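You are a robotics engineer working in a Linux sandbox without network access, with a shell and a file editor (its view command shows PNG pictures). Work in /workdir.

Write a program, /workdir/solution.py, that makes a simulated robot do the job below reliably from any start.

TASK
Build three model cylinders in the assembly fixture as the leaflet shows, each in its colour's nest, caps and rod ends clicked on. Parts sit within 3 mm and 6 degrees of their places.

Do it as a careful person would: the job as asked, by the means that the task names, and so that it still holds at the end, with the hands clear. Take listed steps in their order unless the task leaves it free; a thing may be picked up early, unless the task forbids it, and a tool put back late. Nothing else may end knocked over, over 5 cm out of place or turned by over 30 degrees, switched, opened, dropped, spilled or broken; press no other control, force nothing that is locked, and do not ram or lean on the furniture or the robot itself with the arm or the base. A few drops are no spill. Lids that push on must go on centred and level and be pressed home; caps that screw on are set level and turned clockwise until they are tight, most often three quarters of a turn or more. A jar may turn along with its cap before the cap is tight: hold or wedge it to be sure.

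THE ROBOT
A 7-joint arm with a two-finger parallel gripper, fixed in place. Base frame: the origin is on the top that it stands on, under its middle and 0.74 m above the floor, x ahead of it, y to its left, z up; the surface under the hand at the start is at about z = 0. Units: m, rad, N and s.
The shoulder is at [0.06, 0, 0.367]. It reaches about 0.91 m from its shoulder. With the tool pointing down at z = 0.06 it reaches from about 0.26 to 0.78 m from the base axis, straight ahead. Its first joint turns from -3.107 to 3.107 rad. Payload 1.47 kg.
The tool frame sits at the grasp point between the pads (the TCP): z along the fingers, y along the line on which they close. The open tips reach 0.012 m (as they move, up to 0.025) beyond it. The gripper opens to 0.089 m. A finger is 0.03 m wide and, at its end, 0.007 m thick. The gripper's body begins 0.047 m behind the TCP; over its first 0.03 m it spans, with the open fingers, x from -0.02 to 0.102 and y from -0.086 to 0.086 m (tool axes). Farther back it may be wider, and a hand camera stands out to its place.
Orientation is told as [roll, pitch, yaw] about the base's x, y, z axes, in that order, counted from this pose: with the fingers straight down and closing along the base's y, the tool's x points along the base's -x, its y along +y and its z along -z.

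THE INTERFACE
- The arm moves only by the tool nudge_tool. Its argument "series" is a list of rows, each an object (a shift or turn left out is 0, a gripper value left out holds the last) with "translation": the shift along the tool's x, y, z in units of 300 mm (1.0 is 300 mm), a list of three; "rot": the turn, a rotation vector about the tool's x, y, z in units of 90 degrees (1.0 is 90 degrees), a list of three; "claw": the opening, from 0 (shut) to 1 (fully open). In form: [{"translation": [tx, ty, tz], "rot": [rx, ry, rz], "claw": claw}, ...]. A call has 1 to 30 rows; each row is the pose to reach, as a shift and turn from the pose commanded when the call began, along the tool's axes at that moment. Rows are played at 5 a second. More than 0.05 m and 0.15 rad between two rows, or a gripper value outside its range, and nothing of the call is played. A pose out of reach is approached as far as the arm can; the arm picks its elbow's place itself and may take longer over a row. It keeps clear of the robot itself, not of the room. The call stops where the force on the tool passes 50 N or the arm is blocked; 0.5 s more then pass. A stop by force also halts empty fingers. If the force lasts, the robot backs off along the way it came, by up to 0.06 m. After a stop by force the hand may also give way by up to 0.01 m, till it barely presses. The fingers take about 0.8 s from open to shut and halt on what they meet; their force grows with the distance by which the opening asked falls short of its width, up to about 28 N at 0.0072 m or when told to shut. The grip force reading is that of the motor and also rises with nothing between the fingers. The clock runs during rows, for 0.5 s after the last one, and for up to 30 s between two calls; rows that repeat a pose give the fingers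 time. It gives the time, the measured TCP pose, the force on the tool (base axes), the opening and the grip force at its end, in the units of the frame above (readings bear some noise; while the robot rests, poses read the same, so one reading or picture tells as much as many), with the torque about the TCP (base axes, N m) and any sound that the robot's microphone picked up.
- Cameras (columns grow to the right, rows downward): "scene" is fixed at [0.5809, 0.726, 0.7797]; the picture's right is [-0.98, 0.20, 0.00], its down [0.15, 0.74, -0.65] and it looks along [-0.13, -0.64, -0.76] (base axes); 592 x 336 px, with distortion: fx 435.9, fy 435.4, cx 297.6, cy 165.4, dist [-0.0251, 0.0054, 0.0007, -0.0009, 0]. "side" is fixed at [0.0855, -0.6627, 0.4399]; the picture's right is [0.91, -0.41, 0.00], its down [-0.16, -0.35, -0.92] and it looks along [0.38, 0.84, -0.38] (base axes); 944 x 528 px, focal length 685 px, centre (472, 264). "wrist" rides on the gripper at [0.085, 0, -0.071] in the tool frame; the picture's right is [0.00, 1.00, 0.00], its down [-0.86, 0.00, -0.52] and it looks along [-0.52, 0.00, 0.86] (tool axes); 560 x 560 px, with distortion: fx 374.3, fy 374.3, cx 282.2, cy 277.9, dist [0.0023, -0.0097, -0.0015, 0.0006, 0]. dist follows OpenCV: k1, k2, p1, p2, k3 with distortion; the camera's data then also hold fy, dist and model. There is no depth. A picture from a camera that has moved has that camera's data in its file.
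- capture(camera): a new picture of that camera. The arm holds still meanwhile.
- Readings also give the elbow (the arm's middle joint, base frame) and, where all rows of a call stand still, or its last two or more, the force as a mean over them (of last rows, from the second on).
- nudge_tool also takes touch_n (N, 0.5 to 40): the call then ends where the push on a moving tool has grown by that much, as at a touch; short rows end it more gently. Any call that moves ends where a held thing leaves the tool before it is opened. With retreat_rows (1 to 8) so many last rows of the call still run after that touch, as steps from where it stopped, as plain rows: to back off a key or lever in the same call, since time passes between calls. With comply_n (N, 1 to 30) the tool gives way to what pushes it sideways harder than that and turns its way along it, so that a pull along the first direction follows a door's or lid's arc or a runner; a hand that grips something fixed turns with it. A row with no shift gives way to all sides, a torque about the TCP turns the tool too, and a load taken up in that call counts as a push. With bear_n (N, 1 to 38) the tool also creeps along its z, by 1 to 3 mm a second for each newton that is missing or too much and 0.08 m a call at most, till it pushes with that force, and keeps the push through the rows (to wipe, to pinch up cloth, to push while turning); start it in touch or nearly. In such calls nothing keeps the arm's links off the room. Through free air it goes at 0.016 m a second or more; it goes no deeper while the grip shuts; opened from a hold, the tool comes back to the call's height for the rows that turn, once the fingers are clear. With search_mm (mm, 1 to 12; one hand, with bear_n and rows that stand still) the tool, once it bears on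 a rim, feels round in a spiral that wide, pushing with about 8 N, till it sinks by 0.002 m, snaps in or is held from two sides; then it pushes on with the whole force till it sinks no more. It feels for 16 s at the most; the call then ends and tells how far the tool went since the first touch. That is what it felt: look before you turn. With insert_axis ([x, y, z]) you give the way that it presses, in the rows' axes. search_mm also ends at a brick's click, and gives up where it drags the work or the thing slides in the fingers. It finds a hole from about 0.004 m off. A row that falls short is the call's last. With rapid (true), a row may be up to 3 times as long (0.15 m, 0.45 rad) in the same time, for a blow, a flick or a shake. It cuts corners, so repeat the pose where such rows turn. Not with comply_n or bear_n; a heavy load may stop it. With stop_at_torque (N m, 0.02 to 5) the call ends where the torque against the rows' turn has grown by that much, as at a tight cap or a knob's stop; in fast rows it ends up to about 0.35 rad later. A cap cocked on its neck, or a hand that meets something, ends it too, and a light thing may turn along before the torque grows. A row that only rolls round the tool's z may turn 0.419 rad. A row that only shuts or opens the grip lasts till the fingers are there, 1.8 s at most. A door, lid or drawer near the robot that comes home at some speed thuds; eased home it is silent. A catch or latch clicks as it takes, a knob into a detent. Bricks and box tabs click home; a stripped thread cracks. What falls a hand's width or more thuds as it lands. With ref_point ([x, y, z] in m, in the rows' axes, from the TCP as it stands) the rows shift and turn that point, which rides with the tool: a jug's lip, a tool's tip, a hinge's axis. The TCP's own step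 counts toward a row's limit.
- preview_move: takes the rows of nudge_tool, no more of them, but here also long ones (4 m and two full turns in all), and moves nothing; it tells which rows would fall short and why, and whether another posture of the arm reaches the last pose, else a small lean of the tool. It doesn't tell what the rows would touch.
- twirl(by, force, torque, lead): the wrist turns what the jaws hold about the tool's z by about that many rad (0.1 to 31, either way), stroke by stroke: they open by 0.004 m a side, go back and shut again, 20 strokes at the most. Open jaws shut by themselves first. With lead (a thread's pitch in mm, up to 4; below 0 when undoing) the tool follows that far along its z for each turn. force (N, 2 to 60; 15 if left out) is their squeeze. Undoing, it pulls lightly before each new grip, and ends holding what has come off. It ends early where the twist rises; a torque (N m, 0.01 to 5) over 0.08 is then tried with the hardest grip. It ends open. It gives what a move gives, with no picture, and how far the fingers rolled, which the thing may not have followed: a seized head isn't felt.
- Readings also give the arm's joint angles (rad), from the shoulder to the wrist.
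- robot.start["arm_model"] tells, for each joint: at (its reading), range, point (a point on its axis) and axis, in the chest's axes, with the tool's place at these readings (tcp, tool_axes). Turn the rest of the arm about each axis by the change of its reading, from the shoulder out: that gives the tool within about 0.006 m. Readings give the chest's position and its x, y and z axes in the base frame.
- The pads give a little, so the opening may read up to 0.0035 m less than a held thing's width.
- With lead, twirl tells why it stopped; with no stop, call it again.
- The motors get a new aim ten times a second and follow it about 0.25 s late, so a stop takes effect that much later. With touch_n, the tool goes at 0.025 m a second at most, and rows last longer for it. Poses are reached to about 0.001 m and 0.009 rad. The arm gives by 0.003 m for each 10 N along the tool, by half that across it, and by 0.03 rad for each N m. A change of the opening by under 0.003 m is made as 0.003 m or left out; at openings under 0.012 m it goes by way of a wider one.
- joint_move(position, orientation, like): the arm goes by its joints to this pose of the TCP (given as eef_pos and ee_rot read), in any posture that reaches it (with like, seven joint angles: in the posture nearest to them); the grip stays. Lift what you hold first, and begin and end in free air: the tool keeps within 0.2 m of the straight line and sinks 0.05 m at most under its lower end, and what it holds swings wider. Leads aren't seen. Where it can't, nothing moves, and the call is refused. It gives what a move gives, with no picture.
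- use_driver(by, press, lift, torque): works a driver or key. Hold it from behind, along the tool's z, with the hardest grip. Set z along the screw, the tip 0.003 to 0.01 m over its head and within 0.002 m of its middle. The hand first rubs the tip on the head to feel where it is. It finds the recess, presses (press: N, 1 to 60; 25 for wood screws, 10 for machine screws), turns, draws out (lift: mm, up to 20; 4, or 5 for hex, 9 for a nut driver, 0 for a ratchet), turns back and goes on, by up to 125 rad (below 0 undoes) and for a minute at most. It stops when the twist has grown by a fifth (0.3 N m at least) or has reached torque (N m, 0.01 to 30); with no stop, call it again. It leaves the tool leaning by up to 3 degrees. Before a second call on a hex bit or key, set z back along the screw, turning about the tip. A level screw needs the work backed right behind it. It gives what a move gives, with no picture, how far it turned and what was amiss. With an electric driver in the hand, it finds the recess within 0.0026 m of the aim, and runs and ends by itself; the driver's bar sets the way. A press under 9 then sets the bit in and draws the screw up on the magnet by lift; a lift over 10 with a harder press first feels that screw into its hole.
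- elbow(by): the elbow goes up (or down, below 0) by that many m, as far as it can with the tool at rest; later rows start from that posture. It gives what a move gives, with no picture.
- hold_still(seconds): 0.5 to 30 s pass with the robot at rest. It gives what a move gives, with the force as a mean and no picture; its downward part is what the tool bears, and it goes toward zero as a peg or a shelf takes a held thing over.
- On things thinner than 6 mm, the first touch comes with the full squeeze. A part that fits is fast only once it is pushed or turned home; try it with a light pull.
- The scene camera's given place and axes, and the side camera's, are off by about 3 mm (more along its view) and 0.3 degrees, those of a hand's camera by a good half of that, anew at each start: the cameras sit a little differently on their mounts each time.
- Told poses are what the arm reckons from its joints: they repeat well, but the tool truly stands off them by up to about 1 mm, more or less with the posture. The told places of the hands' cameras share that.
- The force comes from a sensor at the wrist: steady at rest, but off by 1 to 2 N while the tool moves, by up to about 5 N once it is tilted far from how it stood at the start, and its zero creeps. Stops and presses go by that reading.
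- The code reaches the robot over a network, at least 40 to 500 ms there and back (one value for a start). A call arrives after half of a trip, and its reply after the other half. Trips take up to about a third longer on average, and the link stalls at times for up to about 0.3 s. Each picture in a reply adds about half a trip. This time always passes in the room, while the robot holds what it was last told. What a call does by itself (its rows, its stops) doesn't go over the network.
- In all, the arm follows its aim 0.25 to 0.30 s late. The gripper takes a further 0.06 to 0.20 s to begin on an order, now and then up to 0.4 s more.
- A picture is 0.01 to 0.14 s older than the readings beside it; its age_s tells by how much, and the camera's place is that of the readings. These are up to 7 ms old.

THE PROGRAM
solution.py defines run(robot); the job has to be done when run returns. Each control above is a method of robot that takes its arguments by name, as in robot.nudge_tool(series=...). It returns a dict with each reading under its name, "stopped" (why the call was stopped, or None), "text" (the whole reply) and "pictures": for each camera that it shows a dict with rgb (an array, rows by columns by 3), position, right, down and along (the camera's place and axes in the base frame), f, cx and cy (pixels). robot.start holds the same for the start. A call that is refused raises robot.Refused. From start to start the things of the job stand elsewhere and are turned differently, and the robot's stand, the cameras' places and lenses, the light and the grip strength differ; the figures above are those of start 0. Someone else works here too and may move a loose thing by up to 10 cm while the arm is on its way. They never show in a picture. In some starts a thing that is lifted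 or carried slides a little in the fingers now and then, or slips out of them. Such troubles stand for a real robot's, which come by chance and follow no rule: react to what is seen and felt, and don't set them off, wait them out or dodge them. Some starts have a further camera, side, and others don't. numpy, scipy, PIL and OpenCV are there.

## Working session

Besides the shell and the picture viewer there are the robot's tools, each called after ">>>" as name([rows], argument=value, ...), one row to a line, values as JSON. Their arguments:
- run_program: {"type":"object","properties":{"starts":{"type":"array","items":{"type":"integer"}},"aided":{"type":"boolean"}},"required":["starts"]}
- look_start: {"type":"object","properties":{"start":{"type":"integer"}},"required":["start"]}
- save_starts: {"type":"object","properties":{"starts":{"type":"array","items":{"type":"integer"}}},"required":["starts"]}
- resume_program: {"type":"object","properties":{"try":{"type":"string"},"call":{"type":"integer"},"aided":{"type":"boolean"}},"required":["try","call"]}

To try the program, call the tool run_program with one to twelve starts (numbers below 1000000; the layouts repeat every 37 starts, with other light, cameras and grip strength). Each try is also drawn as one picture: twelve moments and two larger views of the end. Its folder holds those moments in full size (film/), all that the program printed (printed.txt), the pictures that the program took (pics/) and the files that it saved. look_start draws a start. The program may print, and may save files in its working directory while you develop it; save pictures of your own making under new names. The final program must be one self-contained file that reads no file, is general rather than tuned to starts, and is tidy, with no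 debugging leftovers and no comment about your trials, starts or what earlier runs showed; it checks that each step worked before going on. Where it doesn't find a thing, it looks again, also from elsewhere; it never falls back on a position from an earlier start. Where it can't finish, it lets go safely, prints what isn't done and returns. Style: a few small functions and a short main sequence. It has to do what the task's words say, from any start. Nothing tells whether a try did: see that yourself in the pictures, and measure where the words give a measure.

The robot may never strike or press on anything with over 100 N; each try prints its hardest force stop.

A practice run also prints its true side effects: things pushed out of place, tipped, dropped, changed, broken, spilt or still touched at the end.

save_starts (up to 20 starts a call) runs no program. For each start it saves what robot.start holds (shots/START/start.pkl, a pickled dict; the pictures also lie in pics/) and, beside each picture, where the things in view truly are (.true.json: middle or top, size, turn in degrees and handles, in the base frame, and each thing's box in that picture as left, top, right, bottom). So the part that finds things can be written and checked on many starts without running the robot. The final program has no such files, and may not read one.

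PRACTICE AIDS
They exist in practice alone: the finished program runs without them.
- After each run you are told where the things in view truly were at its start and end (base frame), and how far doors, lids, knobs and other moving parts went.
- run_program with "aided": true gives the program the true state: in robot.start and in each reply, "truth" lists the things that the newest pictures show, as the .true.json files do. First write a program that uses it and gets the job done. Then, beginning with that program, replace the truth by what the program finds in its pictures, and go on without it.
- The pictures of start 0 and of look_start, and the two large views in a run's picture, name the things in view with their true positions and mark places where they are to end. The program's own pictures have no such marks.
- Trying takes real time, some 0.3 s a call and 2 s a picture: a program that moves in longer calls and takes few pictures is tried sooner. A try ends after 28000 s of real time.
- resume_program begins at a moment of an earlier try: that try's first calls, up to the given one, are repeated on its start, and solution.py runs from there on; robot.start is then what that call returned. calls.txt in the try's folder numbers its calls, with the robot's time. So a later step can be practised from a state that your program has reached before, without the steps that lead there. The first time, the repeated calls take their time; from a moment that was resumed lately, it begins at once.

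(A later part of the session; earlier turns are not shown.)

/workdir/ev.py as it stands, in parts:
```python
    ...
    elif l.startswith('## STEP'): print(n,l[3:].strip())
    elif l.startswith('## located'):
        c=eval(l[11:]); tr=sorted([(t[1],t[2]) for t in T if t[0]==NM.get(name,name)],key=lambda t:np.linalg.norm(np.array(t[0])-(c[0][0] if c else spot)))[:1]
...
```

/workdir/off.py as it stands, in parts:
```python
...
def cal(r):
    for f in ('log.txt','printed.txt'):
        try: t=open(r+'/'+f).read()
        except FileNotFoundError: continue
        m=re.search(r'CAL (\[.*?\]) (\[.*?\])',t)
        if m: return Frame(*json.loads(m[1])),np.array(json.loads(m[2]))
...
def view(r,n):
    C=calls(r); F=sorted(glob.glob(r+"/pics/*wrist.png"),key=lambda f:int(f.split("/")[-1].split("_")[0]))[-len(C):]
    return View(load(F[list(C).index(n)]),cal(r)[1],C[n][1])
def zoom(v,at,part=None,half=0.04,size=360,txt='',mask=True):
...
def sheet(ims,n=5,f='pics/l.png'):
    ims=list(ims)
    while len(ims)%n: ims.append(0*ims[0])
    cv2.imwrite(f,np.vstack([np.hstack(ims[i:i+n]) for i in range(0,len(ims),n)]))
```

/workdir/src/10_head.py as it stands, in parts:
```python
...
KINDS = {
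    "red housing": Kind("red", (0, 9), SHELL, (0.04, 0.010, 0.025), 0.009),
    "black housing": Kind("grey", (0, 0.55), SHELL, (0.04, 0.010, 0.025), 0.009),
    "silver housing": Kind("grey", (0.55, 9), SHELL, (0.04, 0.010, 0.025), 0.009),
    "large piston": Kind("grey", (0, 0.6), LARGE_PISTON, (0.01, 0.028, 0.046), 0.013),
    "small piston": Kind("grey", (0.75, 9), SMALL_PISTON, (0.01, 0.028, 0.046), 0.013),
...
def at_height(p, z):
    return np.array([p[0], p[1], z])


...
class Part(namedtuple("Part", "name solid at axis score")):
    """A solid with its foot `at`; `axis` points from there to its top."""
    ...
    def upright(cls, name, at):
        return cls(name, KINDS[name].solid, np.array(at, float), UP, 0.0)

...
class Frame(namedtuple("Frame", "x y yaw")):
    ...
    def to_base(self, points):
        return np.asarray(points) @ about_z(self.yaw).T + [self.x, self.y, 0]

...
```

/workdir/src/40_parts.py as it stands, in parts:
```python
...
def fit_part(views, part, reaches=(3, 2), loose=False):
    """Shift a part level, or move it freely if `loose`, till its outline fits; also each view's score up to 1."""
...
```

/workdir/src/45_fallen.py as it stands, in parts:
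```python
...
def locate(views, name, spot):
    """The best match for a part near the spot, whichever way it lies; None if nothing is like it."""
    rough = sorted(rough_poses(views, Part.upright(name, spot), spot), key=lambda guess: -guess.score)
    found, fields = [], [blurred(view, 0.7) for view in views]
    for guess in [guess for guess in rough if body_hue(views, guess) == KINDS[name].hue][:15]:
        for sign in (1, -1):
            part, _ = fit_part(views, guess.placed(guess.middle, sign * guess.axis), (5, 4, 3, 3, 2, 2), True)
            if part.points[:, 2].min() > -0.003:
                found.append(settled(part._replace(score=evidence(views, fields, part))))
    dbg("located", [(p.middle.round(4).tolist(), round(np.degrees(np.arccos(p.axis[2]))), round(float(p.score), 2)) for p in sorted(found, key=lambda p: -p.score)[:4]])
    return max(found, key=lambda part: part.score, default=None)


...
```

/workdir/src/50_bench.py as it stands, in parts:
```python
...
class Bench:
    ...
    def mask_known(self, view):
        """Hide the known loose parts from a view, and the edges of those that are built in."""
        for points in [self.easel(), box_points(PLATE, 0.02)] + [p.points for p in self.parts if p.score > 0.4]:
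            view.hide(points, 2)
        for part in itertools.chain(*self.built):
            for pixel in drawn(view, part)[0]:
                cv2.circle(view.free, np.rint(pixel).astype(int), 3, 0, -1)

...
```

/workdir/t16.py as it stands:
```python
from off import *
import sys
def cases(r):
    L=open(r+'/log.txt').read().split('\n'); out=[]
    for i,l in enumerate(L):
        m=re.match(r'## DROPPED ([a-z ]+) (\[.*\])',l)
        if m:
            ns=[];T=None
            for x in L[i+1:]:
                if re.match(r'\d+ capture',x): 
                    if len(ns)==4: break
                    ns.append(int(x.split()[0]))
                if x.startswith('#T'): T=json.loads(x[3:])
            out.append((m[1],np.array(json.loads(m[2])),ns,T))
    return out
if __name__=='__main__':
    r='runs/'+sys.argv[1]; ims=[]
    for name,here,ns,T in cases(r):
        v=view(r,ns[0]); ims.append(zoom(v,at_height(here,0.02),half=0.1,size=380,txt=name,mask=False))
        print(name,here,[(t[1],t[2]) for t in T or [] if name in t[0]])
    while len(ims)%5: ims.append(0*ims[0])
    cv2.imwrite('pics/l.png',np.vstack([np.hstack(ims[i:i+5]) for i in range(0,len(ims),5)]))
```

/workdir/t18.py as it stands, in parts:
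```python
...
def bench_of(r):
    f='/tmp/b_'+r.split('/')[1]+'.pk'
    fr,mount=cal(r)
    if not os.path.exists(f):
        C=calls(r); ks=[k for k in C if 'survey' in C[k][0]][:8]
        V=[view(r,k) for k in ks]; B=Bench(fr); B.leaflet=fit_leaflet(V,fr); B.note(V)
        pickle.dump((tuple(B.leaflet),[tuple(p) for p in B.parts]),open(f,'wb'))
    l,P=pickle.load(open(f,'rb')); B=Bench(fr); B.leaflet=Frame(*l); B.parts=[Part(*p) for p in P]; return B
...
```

>>> run_program(starts=[2,5], aided=true)

```text
start 2: the program ran to its end; ended at 3257 s after 1368 calls; force stops 0; side effects: pressed on wally+ with the arm or base; picture: runs/025_start2/film.png
truly, at the start (base frame, m): red housing middle [0.422, 0.112, 0.013], turned -62.0 degrees; large piston middle [0.676, 0.336, 0.024], turned 13.0 degrees; short spring middle [0.832, 0.06, 0.006], turned -85.0 degrees; black housing middle [0.525, 0.087, 0.013], turned -155.0 degrees; small piston middle [0.608, 0.244, 0.024], turned -140.0 degrees; short spring middle [0.32, 0.307, 0.006], turned -162.0 degrees; silver housing middle [0.69, 0.093, 0.013], turned -62.0 degrees; large piston middle [0.544, 0.016, 0.024], turned -151.0 degrees; short spring middle [0.46, 0.032, 0.006], turned 29.0 degrees; blue cap middle [0.508, 0.257, 0.006], turned 83.0 degrees; rod end middle [0.309, 0.093, 0.009], turned 2.0 degrees; blue cap middle [0.238, 0.127, 0.006], turned -26.0 degrees; rod end middle [0.251, 0.317, 0.009], turned -127.0 degrees; blue cap middle [0.381, 0.278, 0.006], turned -66.0 degrees; rod end middle [0.168, 0.066, 0.009], turned -21.0 degrees; leaflet middle [0.45, -0.136, 0.133], turned 180.0 degrees
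truly, at the end (base frame, m): red housing middle [0.526, 0.177, 0.022], turned -172.0 degrees; large piston middle [0.526, 0.177, 0.037], turned 76.0 degrees; short spring middle [0.529, 0.143, 0.022], turned -13.0 degrees; black housing middle [0.45, 0.176, 0.022], turned -74.0 degrees; small piston middle [0.461, 0.166, 0.038], turned -87.0 degrees; short spring middle [0.32, 0.307, 0.006], turned -162.0 degrees; silver housing middle [0.375, 0.176, 0.022], turned 35.0 degrees; large piston middle [0.375, 0.176, 0.037], turned -57.0 degrees; short spring middle [0.46, 0.032, 0.006], turned 29.0 degrees; blue cap middle [0.508, 0.257, 0.006], turned 83.0 degrees; rod end middle [0.309, 0.093, 0.009], turned 2.0 degrees; blue cap middle [0.238, 0.127, 0.006], turned -26.0 degrees; rod end middle [0.251, 0.317, 0.009], turned -127.0 degrees; blue cap middle [0.381, 0.278, 0.006], turned -66.0 degrees; rod end middle [0.168, 0.066, 0.009], turned -21.0 degrees; pressure gauge middle [-0.09, 0.168, 0.026], turned 180.0 degrees
Not done: the spring doesn't go in

start 5: the program ran to its end; ended at 3949 s after 1540 calls; force stops 0; side effects: none; picture: runs/025_start5/film.png
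truly, at the start (base frame, m): red housing middle [0.38, 0.287, 0.013], turned -12.0 degrees; large piston middle [0.466, 0.29, 0.024], turned 35.0 degrees; short spring middle [0.733, 0.301, 0.006], turned 22.0 degrees; black housing middle [0.674, 0.386, 0.013], turned 145.0 degrees; small piston middle [0.585, 0.352, 0.024], turned 167.0 degrees; short spring middle [0.317, -0.054, 0.006], turned 114.0 degrees; silver housing middle [0.652, 0.119, 0.013], turned 4.0 degrees; large piston middle [0.465, 0.062, 0.024], turned -129.0 degrees; short spring middle [0.598, 0.186, 0.006], turned -18.0 degrees; blue cap middle [0.213, 0.142, 0.006], turned -39.0 degrees; rod end middle [0.482, -0.011, 0.009], turned 21.0 degrees; blue cap middle [0.556, 0.092, 0.006], turned 28.0 degrees; rod end middle [0.508, 0.119, 0.009], turned -172.0 degrees; blue cap middle [0.389, -0.044, 0.006], turned -22.0 degrees; rod end middle [0.387, 0.198, 0.009], turned 167.0 degrees; leaflet middle [0.716, -0.036, 0.133], turned -135.0 degrees
truly, at the end (base frame, m): red housing middle [0.529, 0.214, 0.022], turned -161.0 degrees; large piston middle [0.529, 0.214, 0.037], turned -128.0 degrees; short spring middle [0.733, 0.301, 0.006], turned 22.0 degrees; black housing middle [0.476, 0.16, 0.022], turned -23.0 degrees; small piston middle [0.485, 0.153, 0.039], turned 102.0 degrees; short spring middle [0.317, -0.054, 0.006], turned 114.0 degrees; silver housing middle [0.423, 0.108, 0.022], turned -96.0 degrees; large piston middle [0.465, 0.062, 0.024], turned -129.0 degrees; short spring middle [0.598, 0.186, 0.006], turned -18.0 degrees; blue cap middle [0.213, 0.142, 0.006], turned -39.0 degrees; rod end middle [0.482, -0.011, 0.009], turned 21.0 degrees; blue cap middle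 [0.556, 0.092, 0.006], turned 28.0 degrees; rod end middle [0.508, 0.119, 0.009], turned -172.0 degrees; blue cap middle [0.389, -0.044, 0.006], turned -22.0 degrees; rod end middle [0.387, 0.198, 0.009], turned 167.0 degrees; leaflet middle [0.716, -0.036, 0.133], turned -135.0 degrees
Not done: the small piston doesn't go in
```

```bash
cd /workdir; python3 ev.py 025_start2 0 420 | cut -c1-170; echo; python3 ev.py 025_start5 0 330 | cut -c1-170
```

```text
30 STEP 0 red housing
   45 found [([0.409,0.1209,0.0191],92,0.6)] true [([0.41,0.12,0.02],90)] next []
   48 (([0.405,0.1085,0.0349]),(0.9),0.65)0.0ODD[-0.3095,-0.9501,-0.0398][0.0008,0.0,0.0205]-0.96060.0396
49 !! blocked
52 !! blocked
   56 (([0.4069,0.1119,0.038]),(0.9),0.65)0.0ODD[-0.3095,-0.9501,-0.0398][-0.0042,-0.0,0.0205]-0.96060.0396
57 !! blocked
   63 rest tilt -0.6
   74 found [([0.3505,0.0588,0.0125],0,0.78)] true [([0.351,0.059,0.013],0)] next []
   86 seated 0.8931
86 STEP 1 black housing
   101 found [([0.4495,0.1148,0.0125],0,0.59)] true [([0.45,0.115,0.013],0)] next []
   113 seated 0.8566
113 STEP 2 silver housing
   128 found [([0.3796,0.1063,0.0125],0,0.61)] true [([0.38,0.106,0.013],0)] next []
   140 seated 0.8875
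140 STEP 0 large piston
   153 seated 0.1072
   155 seated 0.1184
   161 found [([0.5474,0.2843,0.0108],106,0.57)] true [([0.548,0.285,0.011],105)] next [(98, 0.33)]
   161 (([0.5479,0.2763,0.0363]),(1.14),-0.3)-0.0073ODD[-0.0549,0.9609,-0.2714][0.0152,-0.0,0.022]1.54560.0328
   165 (([0.547,0.2773,0.0363]),(1.13),-0.3)-0.0071ODD[-0.0549,0.9609,-0.2714][0.0152,-0.0,0.022]1.54560.0328
   169 rest tilt 1.05
174 !! blocked
   180 found [([0.6363,0.1158,0.0235],0,0.58)] true [([0.637,0.115,0.024],0)] next []
   193 seated 0.7594
193 STEP 1 small piston
   203 seated 0.2648000121116638
   205 seated 0.4403
205 STEP 2 large piston
   215 seated 0.2222999930381775
   217 seated 0.3369
   223 found [([0.3988,0.1145,0.0282],37,0.45)] true [([0.399,0.114,0.028],37)] next [(24, 0.27)]
   223 (([0.3991,0.1064,0.0528]),(1.24),0)0.0034ODD[0.0211,-0.6008,0.7991][0.0081,-0.0,0.0246]-0.6450.01
   227 (([0.399,0.1064,0.0528]),(1.24),0)0.0034ODD[0.0211,-0.6008,0.7991][0.0081,-0.0,0.0246]-0.6450.01
   231 rest tilt -0.6
   241 found [([0.3894,0.0776,0.0235],0,0.61)] true [([0.39,0.077,0.024],0)] next []
   253 seated 0.7516
253 STEP 0 spring
   260 rest tilt 0.45
   270 found [([0.7114,0.0574,0.0052],0,0.39)] true [([0.711,0.057,0.006],0)] next []
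   276 found [([0.6612,-0.0471,0.0344],81,0.24)] true [([0.711,0.057,0.006],0)] next [(78, 0.21)]
   282 found [([0.7111,0.057,0.0052],0,0.43)] true [([0.711,0.057,0.006],0)] next []
   293 seated 0.2853
   295 seated 0.2641
   301 found [([0.5099,0.2166,0.0161],87,0.37)] true [([0.529,0.143,0.022],0)] next []
   307 found [([0.51,0.2167,0.0188],81,0.37)] true [([0.529,0.143,0.022],0)] next [(80, 0.35)]
   313 found [([0.5274,0.1446,0.02],5,0.3)] true [([0.529,0.143,0.022],0)] next []
   319 found [([0.3929,0.1323,0.0393],86,0.25)] true [([0.46,0.032,0.006],0)] next [(62, 0.21)]
   326 found [([0.6533,-0.0712,0.043],67,0.29)] true [([0.46,0.032,0.006],0)] next [(42, 0.21)]
   333 found [([0.4043,0.2724,0.0538],46,0.29)] true [([0.32,0.307,0.006],0)] next [(49, 0.27)]
   339 found [([0.5416,0.2477,0.0409],40,0.33)] true [([0.32,0.307,0.006],0)] next [(46, 0.3)]
   345 found [([0.3542,0.2171,0.0194],81,0.32)] true [([0.32,0.307,0.006],0)] next [(77, 0.28)]
   353 found [([0.7702,0.193,0.0082],80,0.04)] true [([0.529,0.143,0.022],0)] next [(0, 0.04)]
   360 found [([0.3423,0.1364,0.0069],68,0.27)] true [([0.46,0.032,0.006],0)] next [(47, 0.26)]
   366 found [([0.6637,-0.0477,0.0387],77,0.21)] true [([0.46,0.032,0.006],0)] next [(74, 0.19)]
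   372 found [([0.3857,0.2599,0.0508],52,0.32)] true [([0.32,0.307,0.006],0)] next [(54, 0.3)]
   378 found [([0.6826,0.2808,0.0282],71,0.04)] true [([0.46,0.032,0.006],0)] next [(58, 0.03)]
   384 found [([0.1692,0.0992,0.0414],14,0.26)] true [([0.32,0.307,0.006],0)] next []
   391 found [([0.1695,0.1084,0.0571],46,0.23)] true [([0.32,0.307,0.006],0)] next [(6, 0.23)]
   398 found [([0.038,0.2408,0.0579],33,0.22)] true [([0.32,0.307,0.006],0)] next [(33, 0.21)]
   398 (([0.5099,0.2165,0.0418]),(-2.13),0)-0.0074ODD[-0.1015,-0.9822,0.1578][-0.0002,-0.0,0.023]1.41230.016
   402 refit [0.0011, 0.0006, 0.0] 0.4881
   402 (([0.511,0.2171,0.0418]),(-2.13),0)-0.0074ODD[-0.1015,-0.9822,0.1578][-0.0002,-0.0,0.023]1.41230.016
   412 found [([0.5112,0.2165,0.0164],73,0.37)] true [([0.529,0.143,0.022],0)] next []
   418 found [([0.5128,0.2147,0.0088],80,0.36)] true [([0.529,0.143,0.022],0)] next [(82, 0.36)]

30 STEP 0 red housing
   41 seated 0.2719
   43 seated 0.287
   50 found [([0.4861,0.2384,0.0278],1,0.77)] true [([0.486,0.239,0.029],0)] next []
   50 (([0.4861,0.2384,0.0457]),(-0.0),0)0.0048ODD[-0.0127,0.0065,0.9999][0.0,0.0001,0.0179]-0.00790.04
   54 (([0.4861,0.2385,0.0457]),(-0.0),0)0.0048ODD[-0.0127,0.0065,0.9999][0.0,0.0001,0.0179]-0.00790.04
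   57 rest tilt -0.0079
   67 found [([0.4199,0.2451,0.0125],0,0.78)] true [([0.42,0.245,0.013],0)] next []
   79 seated 0.85
79 STEP 1 black housing
   86 rest tilt 0.25
   96 found [([0.6324,0.2877,0.0125],0,0.65)] true [([0.632,0.288,0.013],0)] next []
   107 seated 0.2319
   109 seated 0.2448
   115 found [([0.5049,0.1695,0.0274],1,0.64)] true [([0.505,0.17,0.029],0)] next []
   115 (([0.5048,0.1695,0.0453]),(0.22),0)0.0049ODD[-0.0106,-0.0044,0.9999][0.0001,0.0,0.0179]-0.01130.04
   119 (([0.5047,0.1695,0.0453]),(0.22),0)0.0049ODD[-0.0106,-0.0044,0.9999][0.0001,0.0,0.0179]-0.01130.04
   122 rest tilt -0.0113
   132 found [([0.4198,0.2452,0.0125],0,0.67)] true [([0.42,0.246,0.013],0)] next []
   144 seated 0.8769
144 STEP 2 silver housing
   158 found [([0.6928,0.1532,0.0125],0,0.68)] true [([0.693,0.154,0.013],0)] next []
   169 seated 0.8679
169 STEP 0 large piston
   180 seated 0.147
   182 seated 0.1559
   188 found [([0.4976,0.2475,0.039],0,0.6)] true [([0.498,0.248,0.04],0)] next [(11, 0.39)]
   188 (([0.4975,0.2475,0.0664]),(0.03),0)0.0049ODD[-0.0051,0.0024,1.0][0.0,0.0001,0.0274]-0.00310.01
   192 (([0.4977,0.2475,0.0664]),(0.03),0)0.0049ODD[-0.0051,0.0024,1.0][0.0,0.0001,0.0274]-0.00310.01
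   195 rest tilt -0.0031
   205 found [([0.4627,0.2875,0.0235],0,0.62)] true [([0.463,0.288,0.024],0)] next []
   217 seated 0.7476
217 STEP 1 small piston
   223 found [([0.4467,0.1016,0.031],87,0.25)] true [([0.585,0.352,0.024],0)] next [(62, 0.2)]
   229 found [([0.492,0.2187,0.0311],35,0.22)] true [([0.585,0.352,0.024],0)] next [(121, 0.21)]
   236 found [([0.5646,0.0996,0.0469],134,0.19)] true [([0.585,0.352,0.024],0)] next [(131, 0.18)]
   242 found [([0.368,0.139,0.0328],59,0.2)] true [([0.585,0.352,0.024],0)] next [(98, 0.2)]
   250 found [([0.5847,0.3519,0.024],0,0.51)] true [([0.585,0.352,0.024],0)] next [(0, 0.35)]
   260 seated 0.13079999387264252
   262 seated 0.2839
   268 found [([0.4485,0.1048,0.0341],78,0.21)] true [([0.485,0.153,0.039],36)] next [(34, 0.2)]
   274 found [([0.4922,0.2184,0.0306],33,0.21)] true [([0.485,0.153,0.039],36)] next [(117, 0.2)]
   281 found [([0.5728,0.1054,0.0442],130,0.17)] true [([0.485,0.153,0.039],36)] next [(129, 0.15)]
   287 found [([0.4059,0.1039,0.0423],120,0.22)] true [([0.485,0.153,0.039],36)] next [(0, 0.2)]
   294 found [([0.5649,0.2538,0.024],0,0.23)] true [([0.485,0.153,0.039],36)] next [(0, 0.22)]
   300 found [([0.3809,0.2076,0.0186],140,0.24)] true [([0.485,0.153,0.039],36)] next [(42, 0.17)]
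   306 found [([0.3929,-0.0643,0.0286],18,0.13)] true [([0.485,0.153,0.039],36)] next [(36, 0.11)]
   312 found [([0.5861,0.1753,0.0559],47,0.18)] true [([0.485,0.153,0.039],36)] next [(128, 0.18)]
   318 found [([0.2215,0.1462,0.0236],61,0.15)] true [([0.485,0.153,0.039],36)] next [(139, 0.14)]
   324 found [([0.5336,0.2875,0.0514],10,0.15)] true [([0.485,0.153,0.039],36)] next [(139, 0.14)]
```

```bash
cd /workdir; grep -nE "blocked" runs/025_start2/log.txt | cut -c1-330 | head -12; awk '/^[0-9]/{n=$1} n>=46&&n<=50 || n>=169&&n<=175' runs/025_start2/log.txt | grep -v '^#T' | cut -c1-300; grep -c blocked runs/025_start5/log.txt
```

```text
76:49 t95.5 nudge move<travel<look_closely  p[0.4082, 0.0556, 0.2566] r[-0.003, 0.489, -2.559] F[0.2, 0.1, -0.3] w0.052 g0.0 q[0.642, -0.67, -0.724, 2.929, -0.403, 0.36, -0.284] e[-0.04, -0.118, 0.6209] ['the forearm leant on something, up to 59 N', 'hardest press of base, trunk or arm so far: 58 N', 'stopped in row 24: the arm 
80:52 t98.3 nudge move<look_closely<pick  p[0.4002, 0.0573, 0.1795] r[0.0, 0.559, -2.244] F[0.5, 0.3, -0.1] w0.052 g0.1 q[1.047, -0.503, -1.168, 2.969, 0.194, 0.082, -1.23] e[0.04, -0.131, 0.634] ['the forearm leant on something, up to 61 N', 'hardest press of base, trunk or arm so far: 60 N', 'stopped in row 5: the arm was bloc
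88:57 t100.7 nudge move<travel<pick  p[0.4003, 0.0526, 0.1754] r[0.003, 0.551, -2.237] F[0.2, 0.4, -0.4] w0.052 g0.0 q[1.061, -0.496, -1.197, 2.965, 0.19, 0.08, -1.25] e[0.043, -0.1312, 0.6342] ['the forearm leant on something, up to 67 N', 'hardest press of base, trunk or arm so far: 66 N', 'stopped in row 3: the arm was blocke
276:174 t363.7 nudge move<travel<look_round  p[0.5914, 0.1198, 0.1286] r[0.014, 0.707, -2.32] F[0.5, 0.8, -0.4] w0.0888 g0.2 q[-0.745, 0.757, 0.696, 2.286, -0.862, -0.206, -0.223] e[0.2521, -0.1318, 0.5518] ['the forearm leant on something, up to 64 N', 'hardest press of base, trunk or arm so far: 66 N', 'stopped in row 9: the a
849:502 t1138.8 nudge move<travel<look_round  p[0.1901, 0.1766, 0.1596] r[0.014, -0.089, 2.723] F[-0.6, 1.0, 0.0] w0.0884 g0.1 q[1.307, -0.614, -0.6, 3.065, -0.405, 0.691, 1.548] e[0.054, -0.137, 0.631] ['the forearm leant on something, up to 277 N', 'hardest press of base, trunk or arm so far: 274 N', 'stopped in row 7: the arm
852:504 t1141.0 nudge move<travel<look_round  p[0.1923, 0.1676, 0.1606] r[0.02, -0.1, 2.798] F[-0.4, 0.9, 0.0] w0.0884 g0.0 q[1.237, -0.627, -0.557, 3.07, -0.361, 0.716, 1.407] e[0.0421, -0.1369, 0.631] ['the forearm leant on something, up to 71 N', 'hardest press of base, trunk or arm so far: 274 N', 'stopped in row 3: the arm 
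855:506 t1143.1 nudge move<travel<look_round  p[0.19, 0.168, 0.1628] r[0.003, -0.108, 2.884] F[-0.3, 0.6, 0.1] w0.0884 g0.0 q[1.189, -0.637, -0.494, 3.079, -0.295, 0.721, 1.276] e[0.032, -0.1361, 0.6299] ['the forearm leant on something, up to 54 N', 'hardest press of base, trunk or arm so far: 274 N', 'stopped in row 4: the arm
1230:717 t1659.7 nudge move<travel<look_round  p[0.1937, 0.1684, 0.1625] r[-0.002, -0.124, 2.669] F[-0.4, 1.2, 0.4] w0.0884 g0.1 q[1.15, -0.637, -0.487, 3.089, -0.262, 0.691, 1.433] e[0.0259, -0.1349, 0.63] ['the forearm leant on something, up to 93 N', 'hardest press of base, trunk or arm so far: 274 N', 'stopped in row 7: the 
1233:719 t1661.9 nudge move<travel<look_round  p[0.198, 0.1564, 0.1667] r[0.016, -0.139, 2.787] F[-0.4, 1.2, 0.3] w0.0884 g0.0 q[1.082, -0.642, -0.454, 3.07, -0.218, 0.759, 1.239] e[0.016, -0.132, 0.63] ['the forearm leant on something, up to 69 N', 'hardest press of base, trunk or arm so far: 274 N', 'stopped in row 4: the arm 
1593:918 t2165.9 nudge move<travel<look_round  p[0.1957, 0.1558, 0.1648] r[0.005, -0.131, 2.681] F[-0.5, 0.5, 0.0] w0.0884 g0.0 q[1.014, -0.661, -0.374, 3.103, -0.162, 0.73, 1.306] e[0.0008, -0.13, 0.6282] ['the forearm leant on something, up to 94 N', 'hardest press of base, trunk or arm so far: 274 N', 'stopped in row 8: the a
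1596:920 t2168.3 nudge move<travel<look_round  p[0.21, 0.1345, 0.1765] r[0.012, -0.176, 2.922] F[-0.4, 0.7, -0.1] w0.0884 g0.0 q[0.922, -0.658, -0.389, 3.04, -0.148, 0.855, 0.948] e[-0.0089, -0.1239, 0.6289] ['the forearm leant on something, up to 64 N', 'hardest press of base, trunk or arm so far: 274 N', 'stopped in row 5: the
1785:1023 t2439.3 nudge move<travel<look_round  p[0.1997, 0.1386, 0.1683] r[-0.002, -0.147, 2.688] F[0.1, 0.8, -0.2] w0.0884 g0.1 q[0.845, -0.714, -0.265, 3.122, -0.059, 0.782, 1.145] e[-0.0319, -0.1241, 0.622] ['the forearm leant on something, up to 97 N', 'hardest press of base, trunk or arm so far: 274 N', 'stopped in row 8: 
46 preview_move #19 reaches<is_reachable<plan_grasp  every row is in reach
47 preview_move #19 reaches<is_reachable<plan_grasp  every row is in reach
48 preview_move #19 reaches<is_reachable<plan_grasp  every row is in reach
## plan red housing [0.4129, 0.1328, 0.0196] 0.6034 (array([0.405 , 0.1085, 0.0349]), np.float64(0.9), 0.65) 0.0 ODD [-0.3095, -0.9501, -0.0398] [0.0008, 0.0, 0.0205] -0.9606 0.0396
49 t95.5 nudge move<travel<look_closely  p[0.4082, 0.0556, 0.2566] r[-0.003, 0.489, -2.559] F[0.2, 0.1, -0.3] w0.052 g0.0 q[0.642, -0.67, -0.724, 2.929, -0.403, 0.36, -0.284] e[-0.04, -0.118, 0.6209] ['the forearm leant on something, up to 59 N', 'hardest press of base, trunk or arm so far: 58 N', '
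50 t96.8 elbow raise_elbow<travel<look_closely {'by': 0.2} p[0.4082, 0.0555, 0.2563] r[-0.003, 0.489, -2.559] F[-0.1, 0.2, -0.6] w0.052 g0.1 q[0.435, -0.595, -0.417, 2.943, 0.063, 0.332, -0.606] e[-0.044, -0.0721, 0.636] ['out of reach, approached as far as the arm can: row 1', 'hardest press of bas
169 preview_move #52 reaches<is_reachable<set_down  every row is in reach
## rest [0.6494, 0.1167, 0.0] [0.6233, 0.1113, 0.0266] 1.05
170 t355.2 nudge move<carry<set_down  p[0.6232, 0.1116, 0.0523] r[-0.003, 1.051, -2.946] F[0.4, 0.9, -0.2] w0.032 g28.3 q[0.22, 1.084, -0.03, 2.171, -0.007, -1.162, 0.03] e[0.337, 0.0599, 0.4579] ['hardest press of base, trunk or arm so far: 66 N']
171 t357.8 nudge move<set_down<bring {'touch_n': 4} p[0.624, 0.1121, 0.026] r[-0.002, 1.052, -2.944] F[0.3, 0.7, 2.2] w0.032 g27.9 q[0.218, 1.175, -0.026, 2.098, -0.005, -1.183, 0.03] e[0.3441, 0.0618, 0.432] ['hardest press of base, trunk or arm so far: 66 N']
172 t358.8 nudge grip<let_go<set_down  p[0.624, 0.112, 0.0249] r[-0.002, 1.052, -2.944] F[0.3, 0.8, 0.0] w0.0452 g0.0 q[0.218, 1.178, -0.026, 2.094, -0.005, -1.183, 0.03] e[0.344, 0.062, 0.4309] ['hardest press of base, trunk or arm so far: 66 N']
173 t360.8 nudge move<let_go<set_down  p[0.5723, 0.1012, 0.115] r[-0.002, 1.052, -2.944] F[0.4, 0.6, -0.2] w0.0452 g0.0 q[0.22, 0.846, -0.03, 2.471, -0.01, -1.229, 0.024] e[0.308, 0.054, 0.522] ['hardest press of base, trunk or arm so far: 66 N']
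## SEARCH large piston [0.6494, 0.1167, 0.0]
174 t363.7 nudge move<travel<look_round  p[0.5914, 0.1198, 0.1286] r[0.014, 0.707, -2.32] F[0.5, 0.8, -0.4] w0.0888 g0.2 q[-0.745, 0.757, 0.696, 2.286, -0.862, -0.206, -0.223] e[0.2521, -0.1318, 0.5518] ['the forearm leant on something, up to 64 N', 'hardest press of base, trunk or arm so far: 66 N'
175 t364.6 elbow raise_elbow<travel<look_round {'by': 0.2} p[0.5915, 0.1195, 0.1286] r[0.014, 0.705, -2.32] F[0.5, 0.4, -0.3] w0.0888 g0.0 q[-0.745, 0.757, 0.696, 2.286, -0.862, -0.206, -0.223] e[0.2521, -0.1318, 0.5518] ['out of reach, approached as far as the arm can: row 1', 'hardest press of bas
0
```

```bash
cd /workdir; cat > el.py <<'E'
import sys,re,json,glob,numpy as np,collections
def rows(r):
    for l in open(r+'/log.txt'):
        m=re.match(r'(\d+) t\S+ (\w+) (\S+) .*? ?p(\[.*?\]) r(\[.*?\]) F.* q(\[.*?\]) e(\[.*?\])',l)
        if m: yield int(m[1]),m[2],m[3],*(np.array(json.loads(m[k])) for k in (4,5,6,7))
if __name__=='__main__':
  for r in sorted(sum([glob.glob('runs/'+a+'*') for a in sys.argv[1:]],[])):
    R=list(rows(r))[4:]
    b=[np.arctan2(x[3][1],x[3][0]-.06) for x in R]
    back=[(x[6][0]-.06)*np.cos(a)+x[6][1]*np.sin(a) for x,a in zip(R,b)]; side=[-(x[6][0]-.06)*np.sin(a)+x[6][1]*np.cos(a) for x,a in zip(R,b)]
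    i,j,k=np.argmin(back),np.argmax(np.abs(side)),np.argmin([x[6][1] for x in R])
    print(r[5:],'back %.3f @%d %s | side %.3f @%d %s | miny %.3f @%d minx %.3f'%(back[i],R[i][0],R[i][2][5:],side[j],R[j][0],R[j][2][5:],R[k][6][1],R[k][0],min(x[6][0] for x in R)), 'elbows',sum(x[1]=='elbow' for x in R))
E
python3 el.py 015_start2 019 023 025; python3 - <<'E'
from el import *
np.set_printoptions(precision=2,suppress=True,linewidth=200)
for x in list(rows('runs/023_start4'))[1:22]:
    a=np.arctan2(x[3][1],x[3][0]-.06); print(x[0],x[2][5:22],x[3],x[4],x[5],'back %.3f side %.3f'%((x[6][0]-.06)*np.cos(a)+x[6][1]*np.sin(a),-(x[6][0]-.06)*np.sin(a)+x[6][1]*np.cos(a)))
E
```

```text
015_start2 back -0.084 @253 travel<look_closely | side -0.093 @178 travel<carry | miny -0.029 @27 minx -0.051 elbows 1
019_start1 back -0.074 @27 look_from<survey | side 0.104 @227 carry<insert | miny -0.083 @219 minx -0.024 elbows 2
019_start10 back -0.076 @27 look_from<survey | side 0.104 @246 carry<insert | miny -0.051 @69 minx -0.016 elbows 2
019_start3 back -0.075 @17 look_from<survey | side -0.113 @48 pick<fetch | miny -0.040 @17 minx -0.013 elbows 2
019_start7 back -0.075 @65 look_from<survey | side -0.148 @283 travel<look_closely | miny -0.178 @283 minx -0.026 elbows 5
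023_start3 back -0.074 @17 look_from<survey | side -0.102 @60 pick<fetch | miny -0.039 @17 minx -0.013 elbows 2
023_start4 back -0.073 @25 look_from<survey | side -0.117 @269 carry<insert | miny -0.055 @269 minx -0.025 elbows 3
023_start5 back -0.128 @198 travel<look_closely | side 0.090 @169 carry<insert | miny -0.109 @198 minx -0.016 elbows 1
023_start6 back -0.115 @255 travel<look_closely | side -0.231 @264 carry<insert | miny -0.216 @264 minx -0.085 elbows 11
023_start8 back -0.075 @17 look_from<survey | side 0.114 @95 look_closely<pick | miny -0.039 @17 minx -0.034 elbows 3
023_start9 back -0.074 @27 look_from<survey | side 0.114 @117 look_closely<pick | miny -0.021 @37 minx -0.024 elbows 1
025_start2 back -0.153 @1023 travel<look_round | side 0.221 @556 _elbow<travel<look_round | miny -0.144 @1244 minx -0.119 elbows 86
025_start5 back -0.147 @784 _elbow<travel<look_round | side -0.278 @891 travel<look_round | miny -0.172 @992 minx -0.219 elbows 119
2 d<find_fixture<ru [ 0.47 -0.    0.36] [ 0.    0.   -3.14] [-0.01 -0.22  0.01  2.18  0.    1.18 -0.  ] back -0.012 side 0.001
3 find_fixture<run [0.47 0.   0.36] [-0.    0.2   3.14] [-0.01 -0.37  0.01  2.38  0.01  0.94  0.  ] back -0.058 side 0.001
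5 look_from<measure [0.45 0.21 0.2 ] [ 0.01 -0.    2.23] [ 0.09  0.12  0.41  2.31 -0.07  0.73  1.45] back 0.084 side -0.014
7 look_from<measure [0.45 0.21 0.2 ] [-0.    0.   -2.65] [ 0.    0.11  0.49  2.32 -0.07  0.72  0.06] back 0.082 side -0.015
9 look_from<measure [0.45 0.21 0.2 ] [ 0.01  0.   -1.25] [-0.08  0.12  0.58  2.32 -0.1   0.72 -1.33] back 0.081 side -0.018
11 look_from<measure [0.45 0.21 0.11] [ 0.   -0.   -1.95] [ 0.09  0.35  0.37  2.35 -0.28  0.48 -0.49] back 0.142 side -0.039
13 look_from<measure [0.45 0.21 0.11] [-0.   -0.01  2.93] [ 0.36  0.33  0.13  2.35 -0.08  0.47  0.76] back 0.143 side -0.013
15 look_from<survey [0.49 0.28 0.25] [ 0.01  0.32 -2.58] [ 0.35  0.07  0.22  2.32 -0.05  0.43  0.04] back 0.074 side -0.004
17 look_from<survey [0.64 0.26 0.23] [ 0.    0.61 -2.72] [ 0.34  0.4   0.06  2.09 -0.15  0.05  0.12] back 0.161 side -0.009
19 look_from<survey [0.65 0.05 0.24] [-0.01  0.51 -3.06] [ 0.03  0.29  0.05  2.18 -0.02  0.16  0.01] back 0.133 side -0.004
21 look_from<survey [0.51 0.05 0.25] [-0.    0.2  -3.03] [ 0.05 -0.07  0.06  2.42  0.01  0.6  -0.01] back 0.030 side 0.001
23 look_from<survey [0.37 0.07 0.28] [-0.   -0.1  -2.95] [ 0.1  -0.37  0.09  2.54  0.04  1.07 -0.03] back -0.057 side 0.011
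25 look_from<survey [0.25 0.18 0.3 ] [-0.   -0.3  -2.37] [ 0.4  -0.46  0.33  2.51  0.12  1.37 -0.13] back -0.073 side 0.046
27 look_from<survey [0.12 0.33 0.27] [-0.   -0.04 -1.76] [ 0.73 -0.41  0.62  2.53  0.28  1.02 -0.23] back -0.043 side 0.072
29 look_from<survey [0.33 0.3  0.26] [ 0.    0.09 -2.29] [ 0.4  -0.22  0.44  2.48  0.13  0.77 -0.1 ] back -0.007 side 0.027
32 travel<look_close [0.75 0.14 0.11] [-0.    0.   -2.01] [ 0.12  1.16  0.15  0.87 -0.16  1.12 -0.88] back 0.289 side -0.013
34 look_closely<pick [0.75 0.14 0.11] [ 0.    0.   -3.01] [ 0.2   1.15 -0.01  0.89  0.01  1.1   0.06] back 0.289 side 0.001
37 pick<fetch [0.75 0.14 0.03] [-0.    0.   -3.01] [ 0.2   1.28 -0.    0.87  0.01  0.99  0.06] back 0.296 side 0.001
38 pick<fetch [0.75 0.14 0.03] [ 0.    0.   -3.01] [ 0.2   1.27 -0.    0.87  0.01  0.99  0.06] back 0.296 side 0.001
39 pick<fetch [0.75 0.14 0.06] [-0.    0.   -3.01] [ 0.2   1.21 -0.    0.91  0.    1.02  0.06] back 0.293 side 0.001
40 carry<insert [0.52 0.17 0.06] [-0.01 -0.   -1.58] [ 0.05  0.6   0.27  2.12 -0.35  0.47 -0.97] back 0.203 side -0.046
```

```bash
cd /workdir; cat > t22.py <<'E'
from t18 import *
r='runs/025_start2'; ims=[]
fr,_=cal(r); nest=fr.to_base([0,0,0])
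for n in (203,205):
    v=view(r,n); g=Part.upright('small piston',at_height(nest,0.013)); g=g._replace(solid=[(0.0045,0.024,0.048)]); s,f=fit_part([v],g,(4,3,2)); ims.append(zoom(v,at_height(nest,0.04),s,half=0.035,size=300,mask=False))
for n in (297,299,301): ims.append(zoom(view(r,n),[0.529,0.143,0.022],half=0.03,size=300,mask=False))
r='runs/025_start5'
for n in (264,266,268): ims.append(zoom(view(r,n),[0.485,0.153,0.039],half=0.04,size=300,mask=False))
r='runs/025_start2'
for n in (266,270): ims.append(zoom(view(r,n),[0.711,0.057,0.006],Part.upright('spring',[0.7111,0.057,0]),half=0.02,size=300,mask=False))
sheet(ims)
E
python3 t22.py; python3 - <<'E'
from el import *
R=list(rows('runs/025_start5'))
def side(x): a=np.arctan2(x[3][1],x[3][0]-.06); return round(float(-(x[6][0]-.06)*np.sin(a)+x[6][1]*np.cos(a)),3)
print([(side(a),side(b)) for a,b in zip(R,R[1:]) if b[1]=='elbow'][:40])
E
python3 - <<'E'
from t18 import *
B=bench_of('runs/025_start5'); print([(p.name,round(float(p.score),2)) for p in B.parts])
E
```

```text
[(-0.092, -0.03), (0.096, 0.045), (-0.105, -0.027), (-0.131, -0.017), (0.106, 0.06), (-0.122, -0.019), (-0.202, -0.016), (-0.111, -0.064), (0.107, 0.053), (0.18, 0.046), (-0.102, -0.02), (0.097, 0.047), (0.116, 0.069), (0.1, 0.034), (0.159, 0.159), (0.174, 0.129), (0.12, 0.069), (0.148, 0.083), (0.153, 0.058), (0.18, 0.134), (0.166, 0.166), (0.138, 0.069), (0.159, 0.159), (0.181, 0.117), (0.134, 0.096), (0.109, 0.055), (-0.148, -0.03), (-0.1, -0.035), (-0.091, -0.07), (-0.17, -0.103), (-0.191, -0.09), (-0.101, -0.087), (-0.105, -0.053), (-0.144, -0.03), (-0.14, -0.05), (-0.176, -0.175), (-0.178, -0.178), (-0.169, -0.154), (-0.142, -0.1), (-0.148, -0.114)]
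[('cap', 0.89), ('rod end', 0.89), ('red housing', 0.88), ('cap', 0.87), ('cap', 0.87), ('rod end', 0.84), ('black housing', 0.8), ('rod end', 0.79), ('large piston', 0.77), ('spring', 0.74), ('small piston', 0.68), ('large piston', 0.63), ('spring', 0.61), ('spring', 0.6), ('silver housing', 0.57), ('spring', 0.33)]
```

View /workdir/pics/l.png

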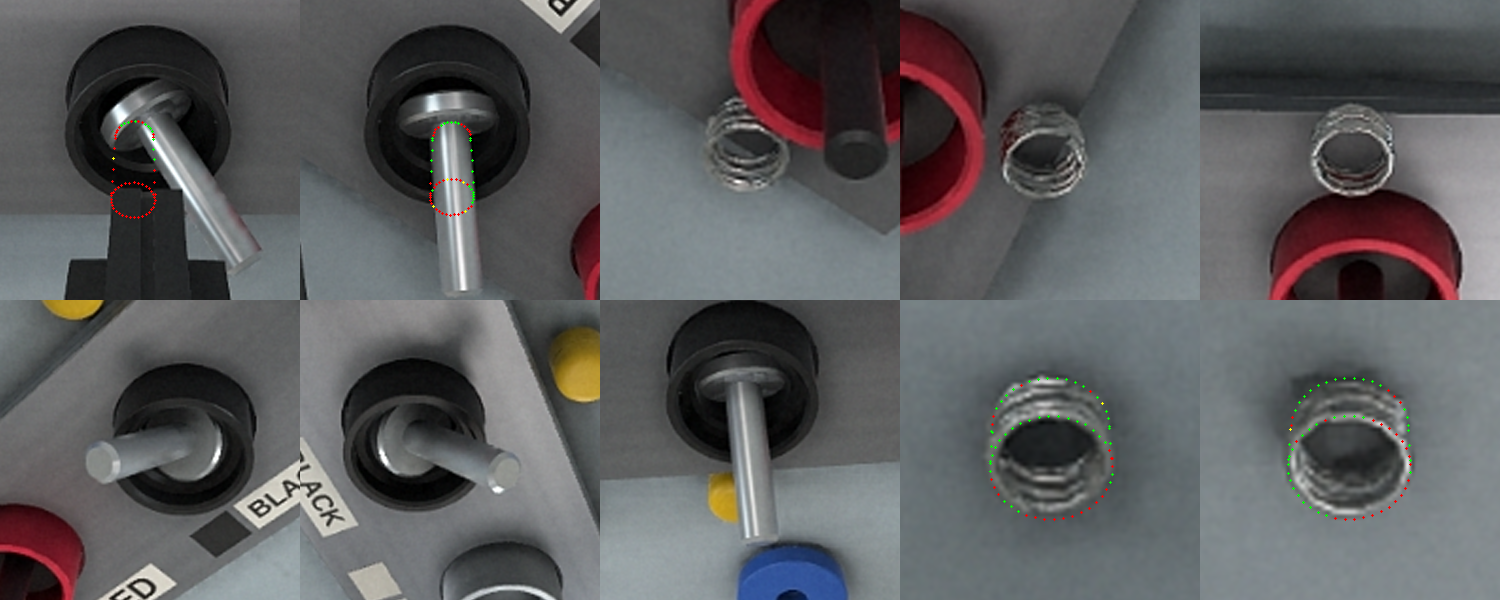

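```bash
cd /workdir; cat > ds.py <<'E'
"""labelled search cases from aided runs"""
from t18 import *
NM={'spring':'short spring','cap':'blue cap'}; BK={v:k for k,v in NM.items()}
def search_cases(r):
    L=open('runs/'+r+'/log.txt').read().split('\n'); out=[]; built=[]; cur=None; T={}
    for i,l in enumerate(L):
        m=re.match(r'## STEP (\d) (.*)',l)
        if m:
            if cur: built.append(cur)
            cur=(int(m[1]),m[2])
        m=re.match(r'## SEARCH ([a-z ]+) (\[.*\])',l)
        if m:
            ns=[];T=[]
            for x in L[i+1:]:
                if x.startswith('## located'): break
                if re.match(r'\d+ capture',x): ns.append(int(x.split()[0]))
                if x.startswith('#T'): T=json.loads(x[3:])+T
            U=[]
            for t in T:
                if not any(t[0]==u[0] and np.linalg.norm(np.subtract(t[1],u[1]))<0.008 for u in U): U.append(t)
            if len(ns)==3: out.append(dict(run=r,name=m[1],spot=np.array(json.loads(m[2])),ns=ns,T=U,built=list(built)))
    return out
def prepare(c):
    r='runs/'+c['run']; B=bench_of(r); start=[p for p in B.parts]
    B.built=[[Part.upright(nm,at_height(B.nests[i],KINDS[nm].seat)) for j,nm in c['built'] if j==i] for i in range(3)]
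    here=lambda p:any(BK.get(t[0],t[0])==p.name and np.linalg.norm(p.middle-t[1])<0.006 for t in c['T'])
    B.parts=[p for p in start if here(p)]
    known=B.parts+sum(B.built,[])
    tr=[(np.array(t[1]),t[2]) for t in c['T'] if BK.get(t[0],t[0])==c['name'] and not any(p.name==c['name'] and np.linalg.norm(p.middle-t[1])<0.004 and t[2]<15 for p in known)]
    tr=[t for t in tr if abs(t[0]-c['spot'])[:2].max()<0.105]
    V=[view(r,n) for n in c['ns']]
    for v in V: B.mask_known(v)
    return V,tr,B
def dataset():
    C=[]
    for r,hi in (('025_start2',400),('025_start5',330)):
        C+=[c for c in search_cases(r) if c['ns'][0]<hi]
    for r in sorted(glob.glob('runs/02[6-9]*')+glob.glob('runs/03*')):
        if '#T' in open(r+'/log.txt').read(): C+=search_cases(r[5:])
    return C
E
cat > t23.py <<'E'
from ds import *
C=dataset(); part=int(sys.argv[1]); sel=sys.argv[2:]
got={}; off.dbg=lambda tag,f=None,*a: got.update({tag:f})
for i,c in enumerate(C):
    if (part<2 and i%2!=part) or (sel and str(i) not in sel and c['name'].split()[-1] not in sel): continue
    V,tr,B=prepare(c); t0=time.time(); locate(V,c['name'],c['spot']); F=got['located']
    def cls(x):
        near=[t for t in tr if np.linalg.norm(t[0]-x[0])<0.005]
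        return 'OK' if any(abs(t[1]-x[1])<20 or c['name']=='spring' and abs(180-t[1]-x[1])<20 for t in near) else 'near' if near else 'FP'
    best={k:max([x[2] for x in F if cls(x)==k],default=0) for k in ('OK','near','FP')}
    print('%2d %s %d %-14s'%(i,c['run'][2:3]+c['run'][9:],c['ns'][0],c['name']),[(round(t[0][2]*1000),t[1]) for t in tr],'OK %.2f near %.2f FP %.2f'%tuple(best.values()),'BAD' if tr and best['OK']<=max(best['near'],best['FP']) else '')
E
sed -i 's/key=lambda p: -p.score)\[:4\]\])/key=lambda p: -p.score)[:30 if "LOG" not in globals() else 4]])/' src/45_fallen.py
cat > ts.sh <<'E'
export OMP_NUM_THREADS=1; python3 t23.py 0 $@ > /tmp/a0.txt & python3 t23.py 1 $@ > /tmp/a1.txt; wait; cat /tmp/a0.txt /tmp/a1.txt | sort -n
E
python3 -c "
from ds import *
bench_of('runs/025_start2')"; time bash ts.sh
```

```text
 0 52 41 red housing    [(20, 90)] OK 0.60 near 0.33 FP 0.00 
 1 52 70 red housing    [(13, 0)] OK 0.78 near 0.72 FP 0.00 
 2 52 97 black housing  [(13, 0)] OK 0.59 near 0.54 FP 0.28 
 3 52 124 silver housing [(13, 0)] OK 0.61 near 0.59 FP 0.31 
 4 52 157 large piston   [(11, 105)] OK 0.57 near 0.00 FP 0.28 
 5 52 176 large piston   [(24, 0)] OK 0.58 near 0.00 FP 0.26 
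 6 52 219 large piston   [(28, 37)] OK 0.45 near 0.00 FP 0.29 
 7 52 237 large piston   [(24, 0)] OK 0.61 near 0.05 FP 0.15 
 8 52 266 spring         [(6, 0)] OK 0.39 near 0.34 FP 0.00 
 9 52 272 spring         [(6, 0)] OK 0.00 near 0.00 FP 0.23 BAD
10 52 278 spring         [(6, 0)] OK 0.42 near 0.00 FP 0.23 
11 52 297 spring         [(22, 0)] OK 0.36 near 0.00 FP 0.37 BAD
12 52 303 spring         [(22, 0)] OK 0.33 near 0.29 FP 0.37 BAD
13 52 309 spring         [(22, 0)] OK 0.30 near 0.00 FP 0.27 
14 52 315 spring         [] OK 0.00 near 0.00 FP 0.25 
15 52 321 spring         [] OK 0.00 near 0.00 FP 0.28 
16 52 328 spring         [] OK 0.00 near 0.00 FP 0.29 
17 52 335 spring         [] OK 0.00 near 0.00 FP 0.32 
18 52 341 spring         [] OK 0.00 near 0.00 FP 0.33 
19 52 347 spring         [] OK 0.00 near 0.00 FP 0.04 
20 52 356 spring         [] OK 0.00 near 0.00 FP 0.27 
21 52 362 spring         [] OK 0.00 near 0.00 FP 0.21 
22 52 368 spring         [] OK 0.00 near 0.00 FP 0.31 
23 52 374 spring         [] OK 0.00 near 0.00 FP 0.04 
24 52 380 spring         [] OK 0.00 near 0.00 FP 0.15 
25 52 386 spring         [] OK 0.00 near 0.00 FP 0.21 
26 52 394 spring         [] OK 0.00 near 0.00 FP 0.21 
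27 55 45 red housing    [(29, 0)] OK 0.77 near 0.71 FP 0.00 
28 55 63 red housing    [(13, 0)] OK 0.78 near 0.72 FP 0.00 
29 55 92 black housing  [(13, 0)] OK 0.65 near 0.60 FP 0.00 
30 55 111 black housing  [(29, 0)] OK 0.64 near 0.60 FP 0.27 
31 55 128 black housing  [(13, 0)] OK 0.67 near 0.64 FP 0.00 
32 55 154 silver housing [(13, 0)] OK 0.68 near 0.63 FP 0.24 
33 55 184 large piston   [(40, 0)] OK 0.60 near 0.00 FP 0.34 
34 55 201 large piston   [(24, 0)] OK 0.52 near 0.21 FP 0.20 
35 55 219 small piston   [] OK 0.00 near 0.00 FP 0.25 
36 55 225 small piston   [] OK 0.00 near 0.00 FP 0.22 
37 55 232 small piston   [] OK 0.00 near 0.00 FP 0.21 
38 55 238 small piston   [] OK 0.00 near 0.00 FP 0.21 
39 55 245 small piston   [] OK 0.00 near 0.00 FP 0.21 
40 55 264 small piston   [(39, 36)] OK 0.40 near 0.10 FP 0.21 
41 55 270 small piston   [(39, 36)] OK 0.41 near 0.20 FP 0.21 
42 55 277 small piston   [(39, 36)] OK 0.00 near 0.00 FP 0.21 BAD
43 55 283 small piston   [] OK 0.00 near 0.00 FP 0.23 
44 55 289 small piston   [] OK 0.00 near 0.00 FP 0.22 
45 55 296 small piston   [] OK 0.00 near 0.00 FP 0.26 
46 55 302 small piston   [] OK 0.00 near 0.00 FP 0.13 
47 55 308 small piston   [] OK 0.00 near 0.00 FP 0.20 
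48 55 314 small piston   [] OK 0.00 near 0.00 FP 0.14 
49 55 320 small piston   [] OK 0.00 near 0.00 FP 0.15 
50 55 327 small piston   [] OK 0.00 near 0.00 FP 0.28 
real	2m52.740s
user	5m29.734s
sys	0m4.969s
```

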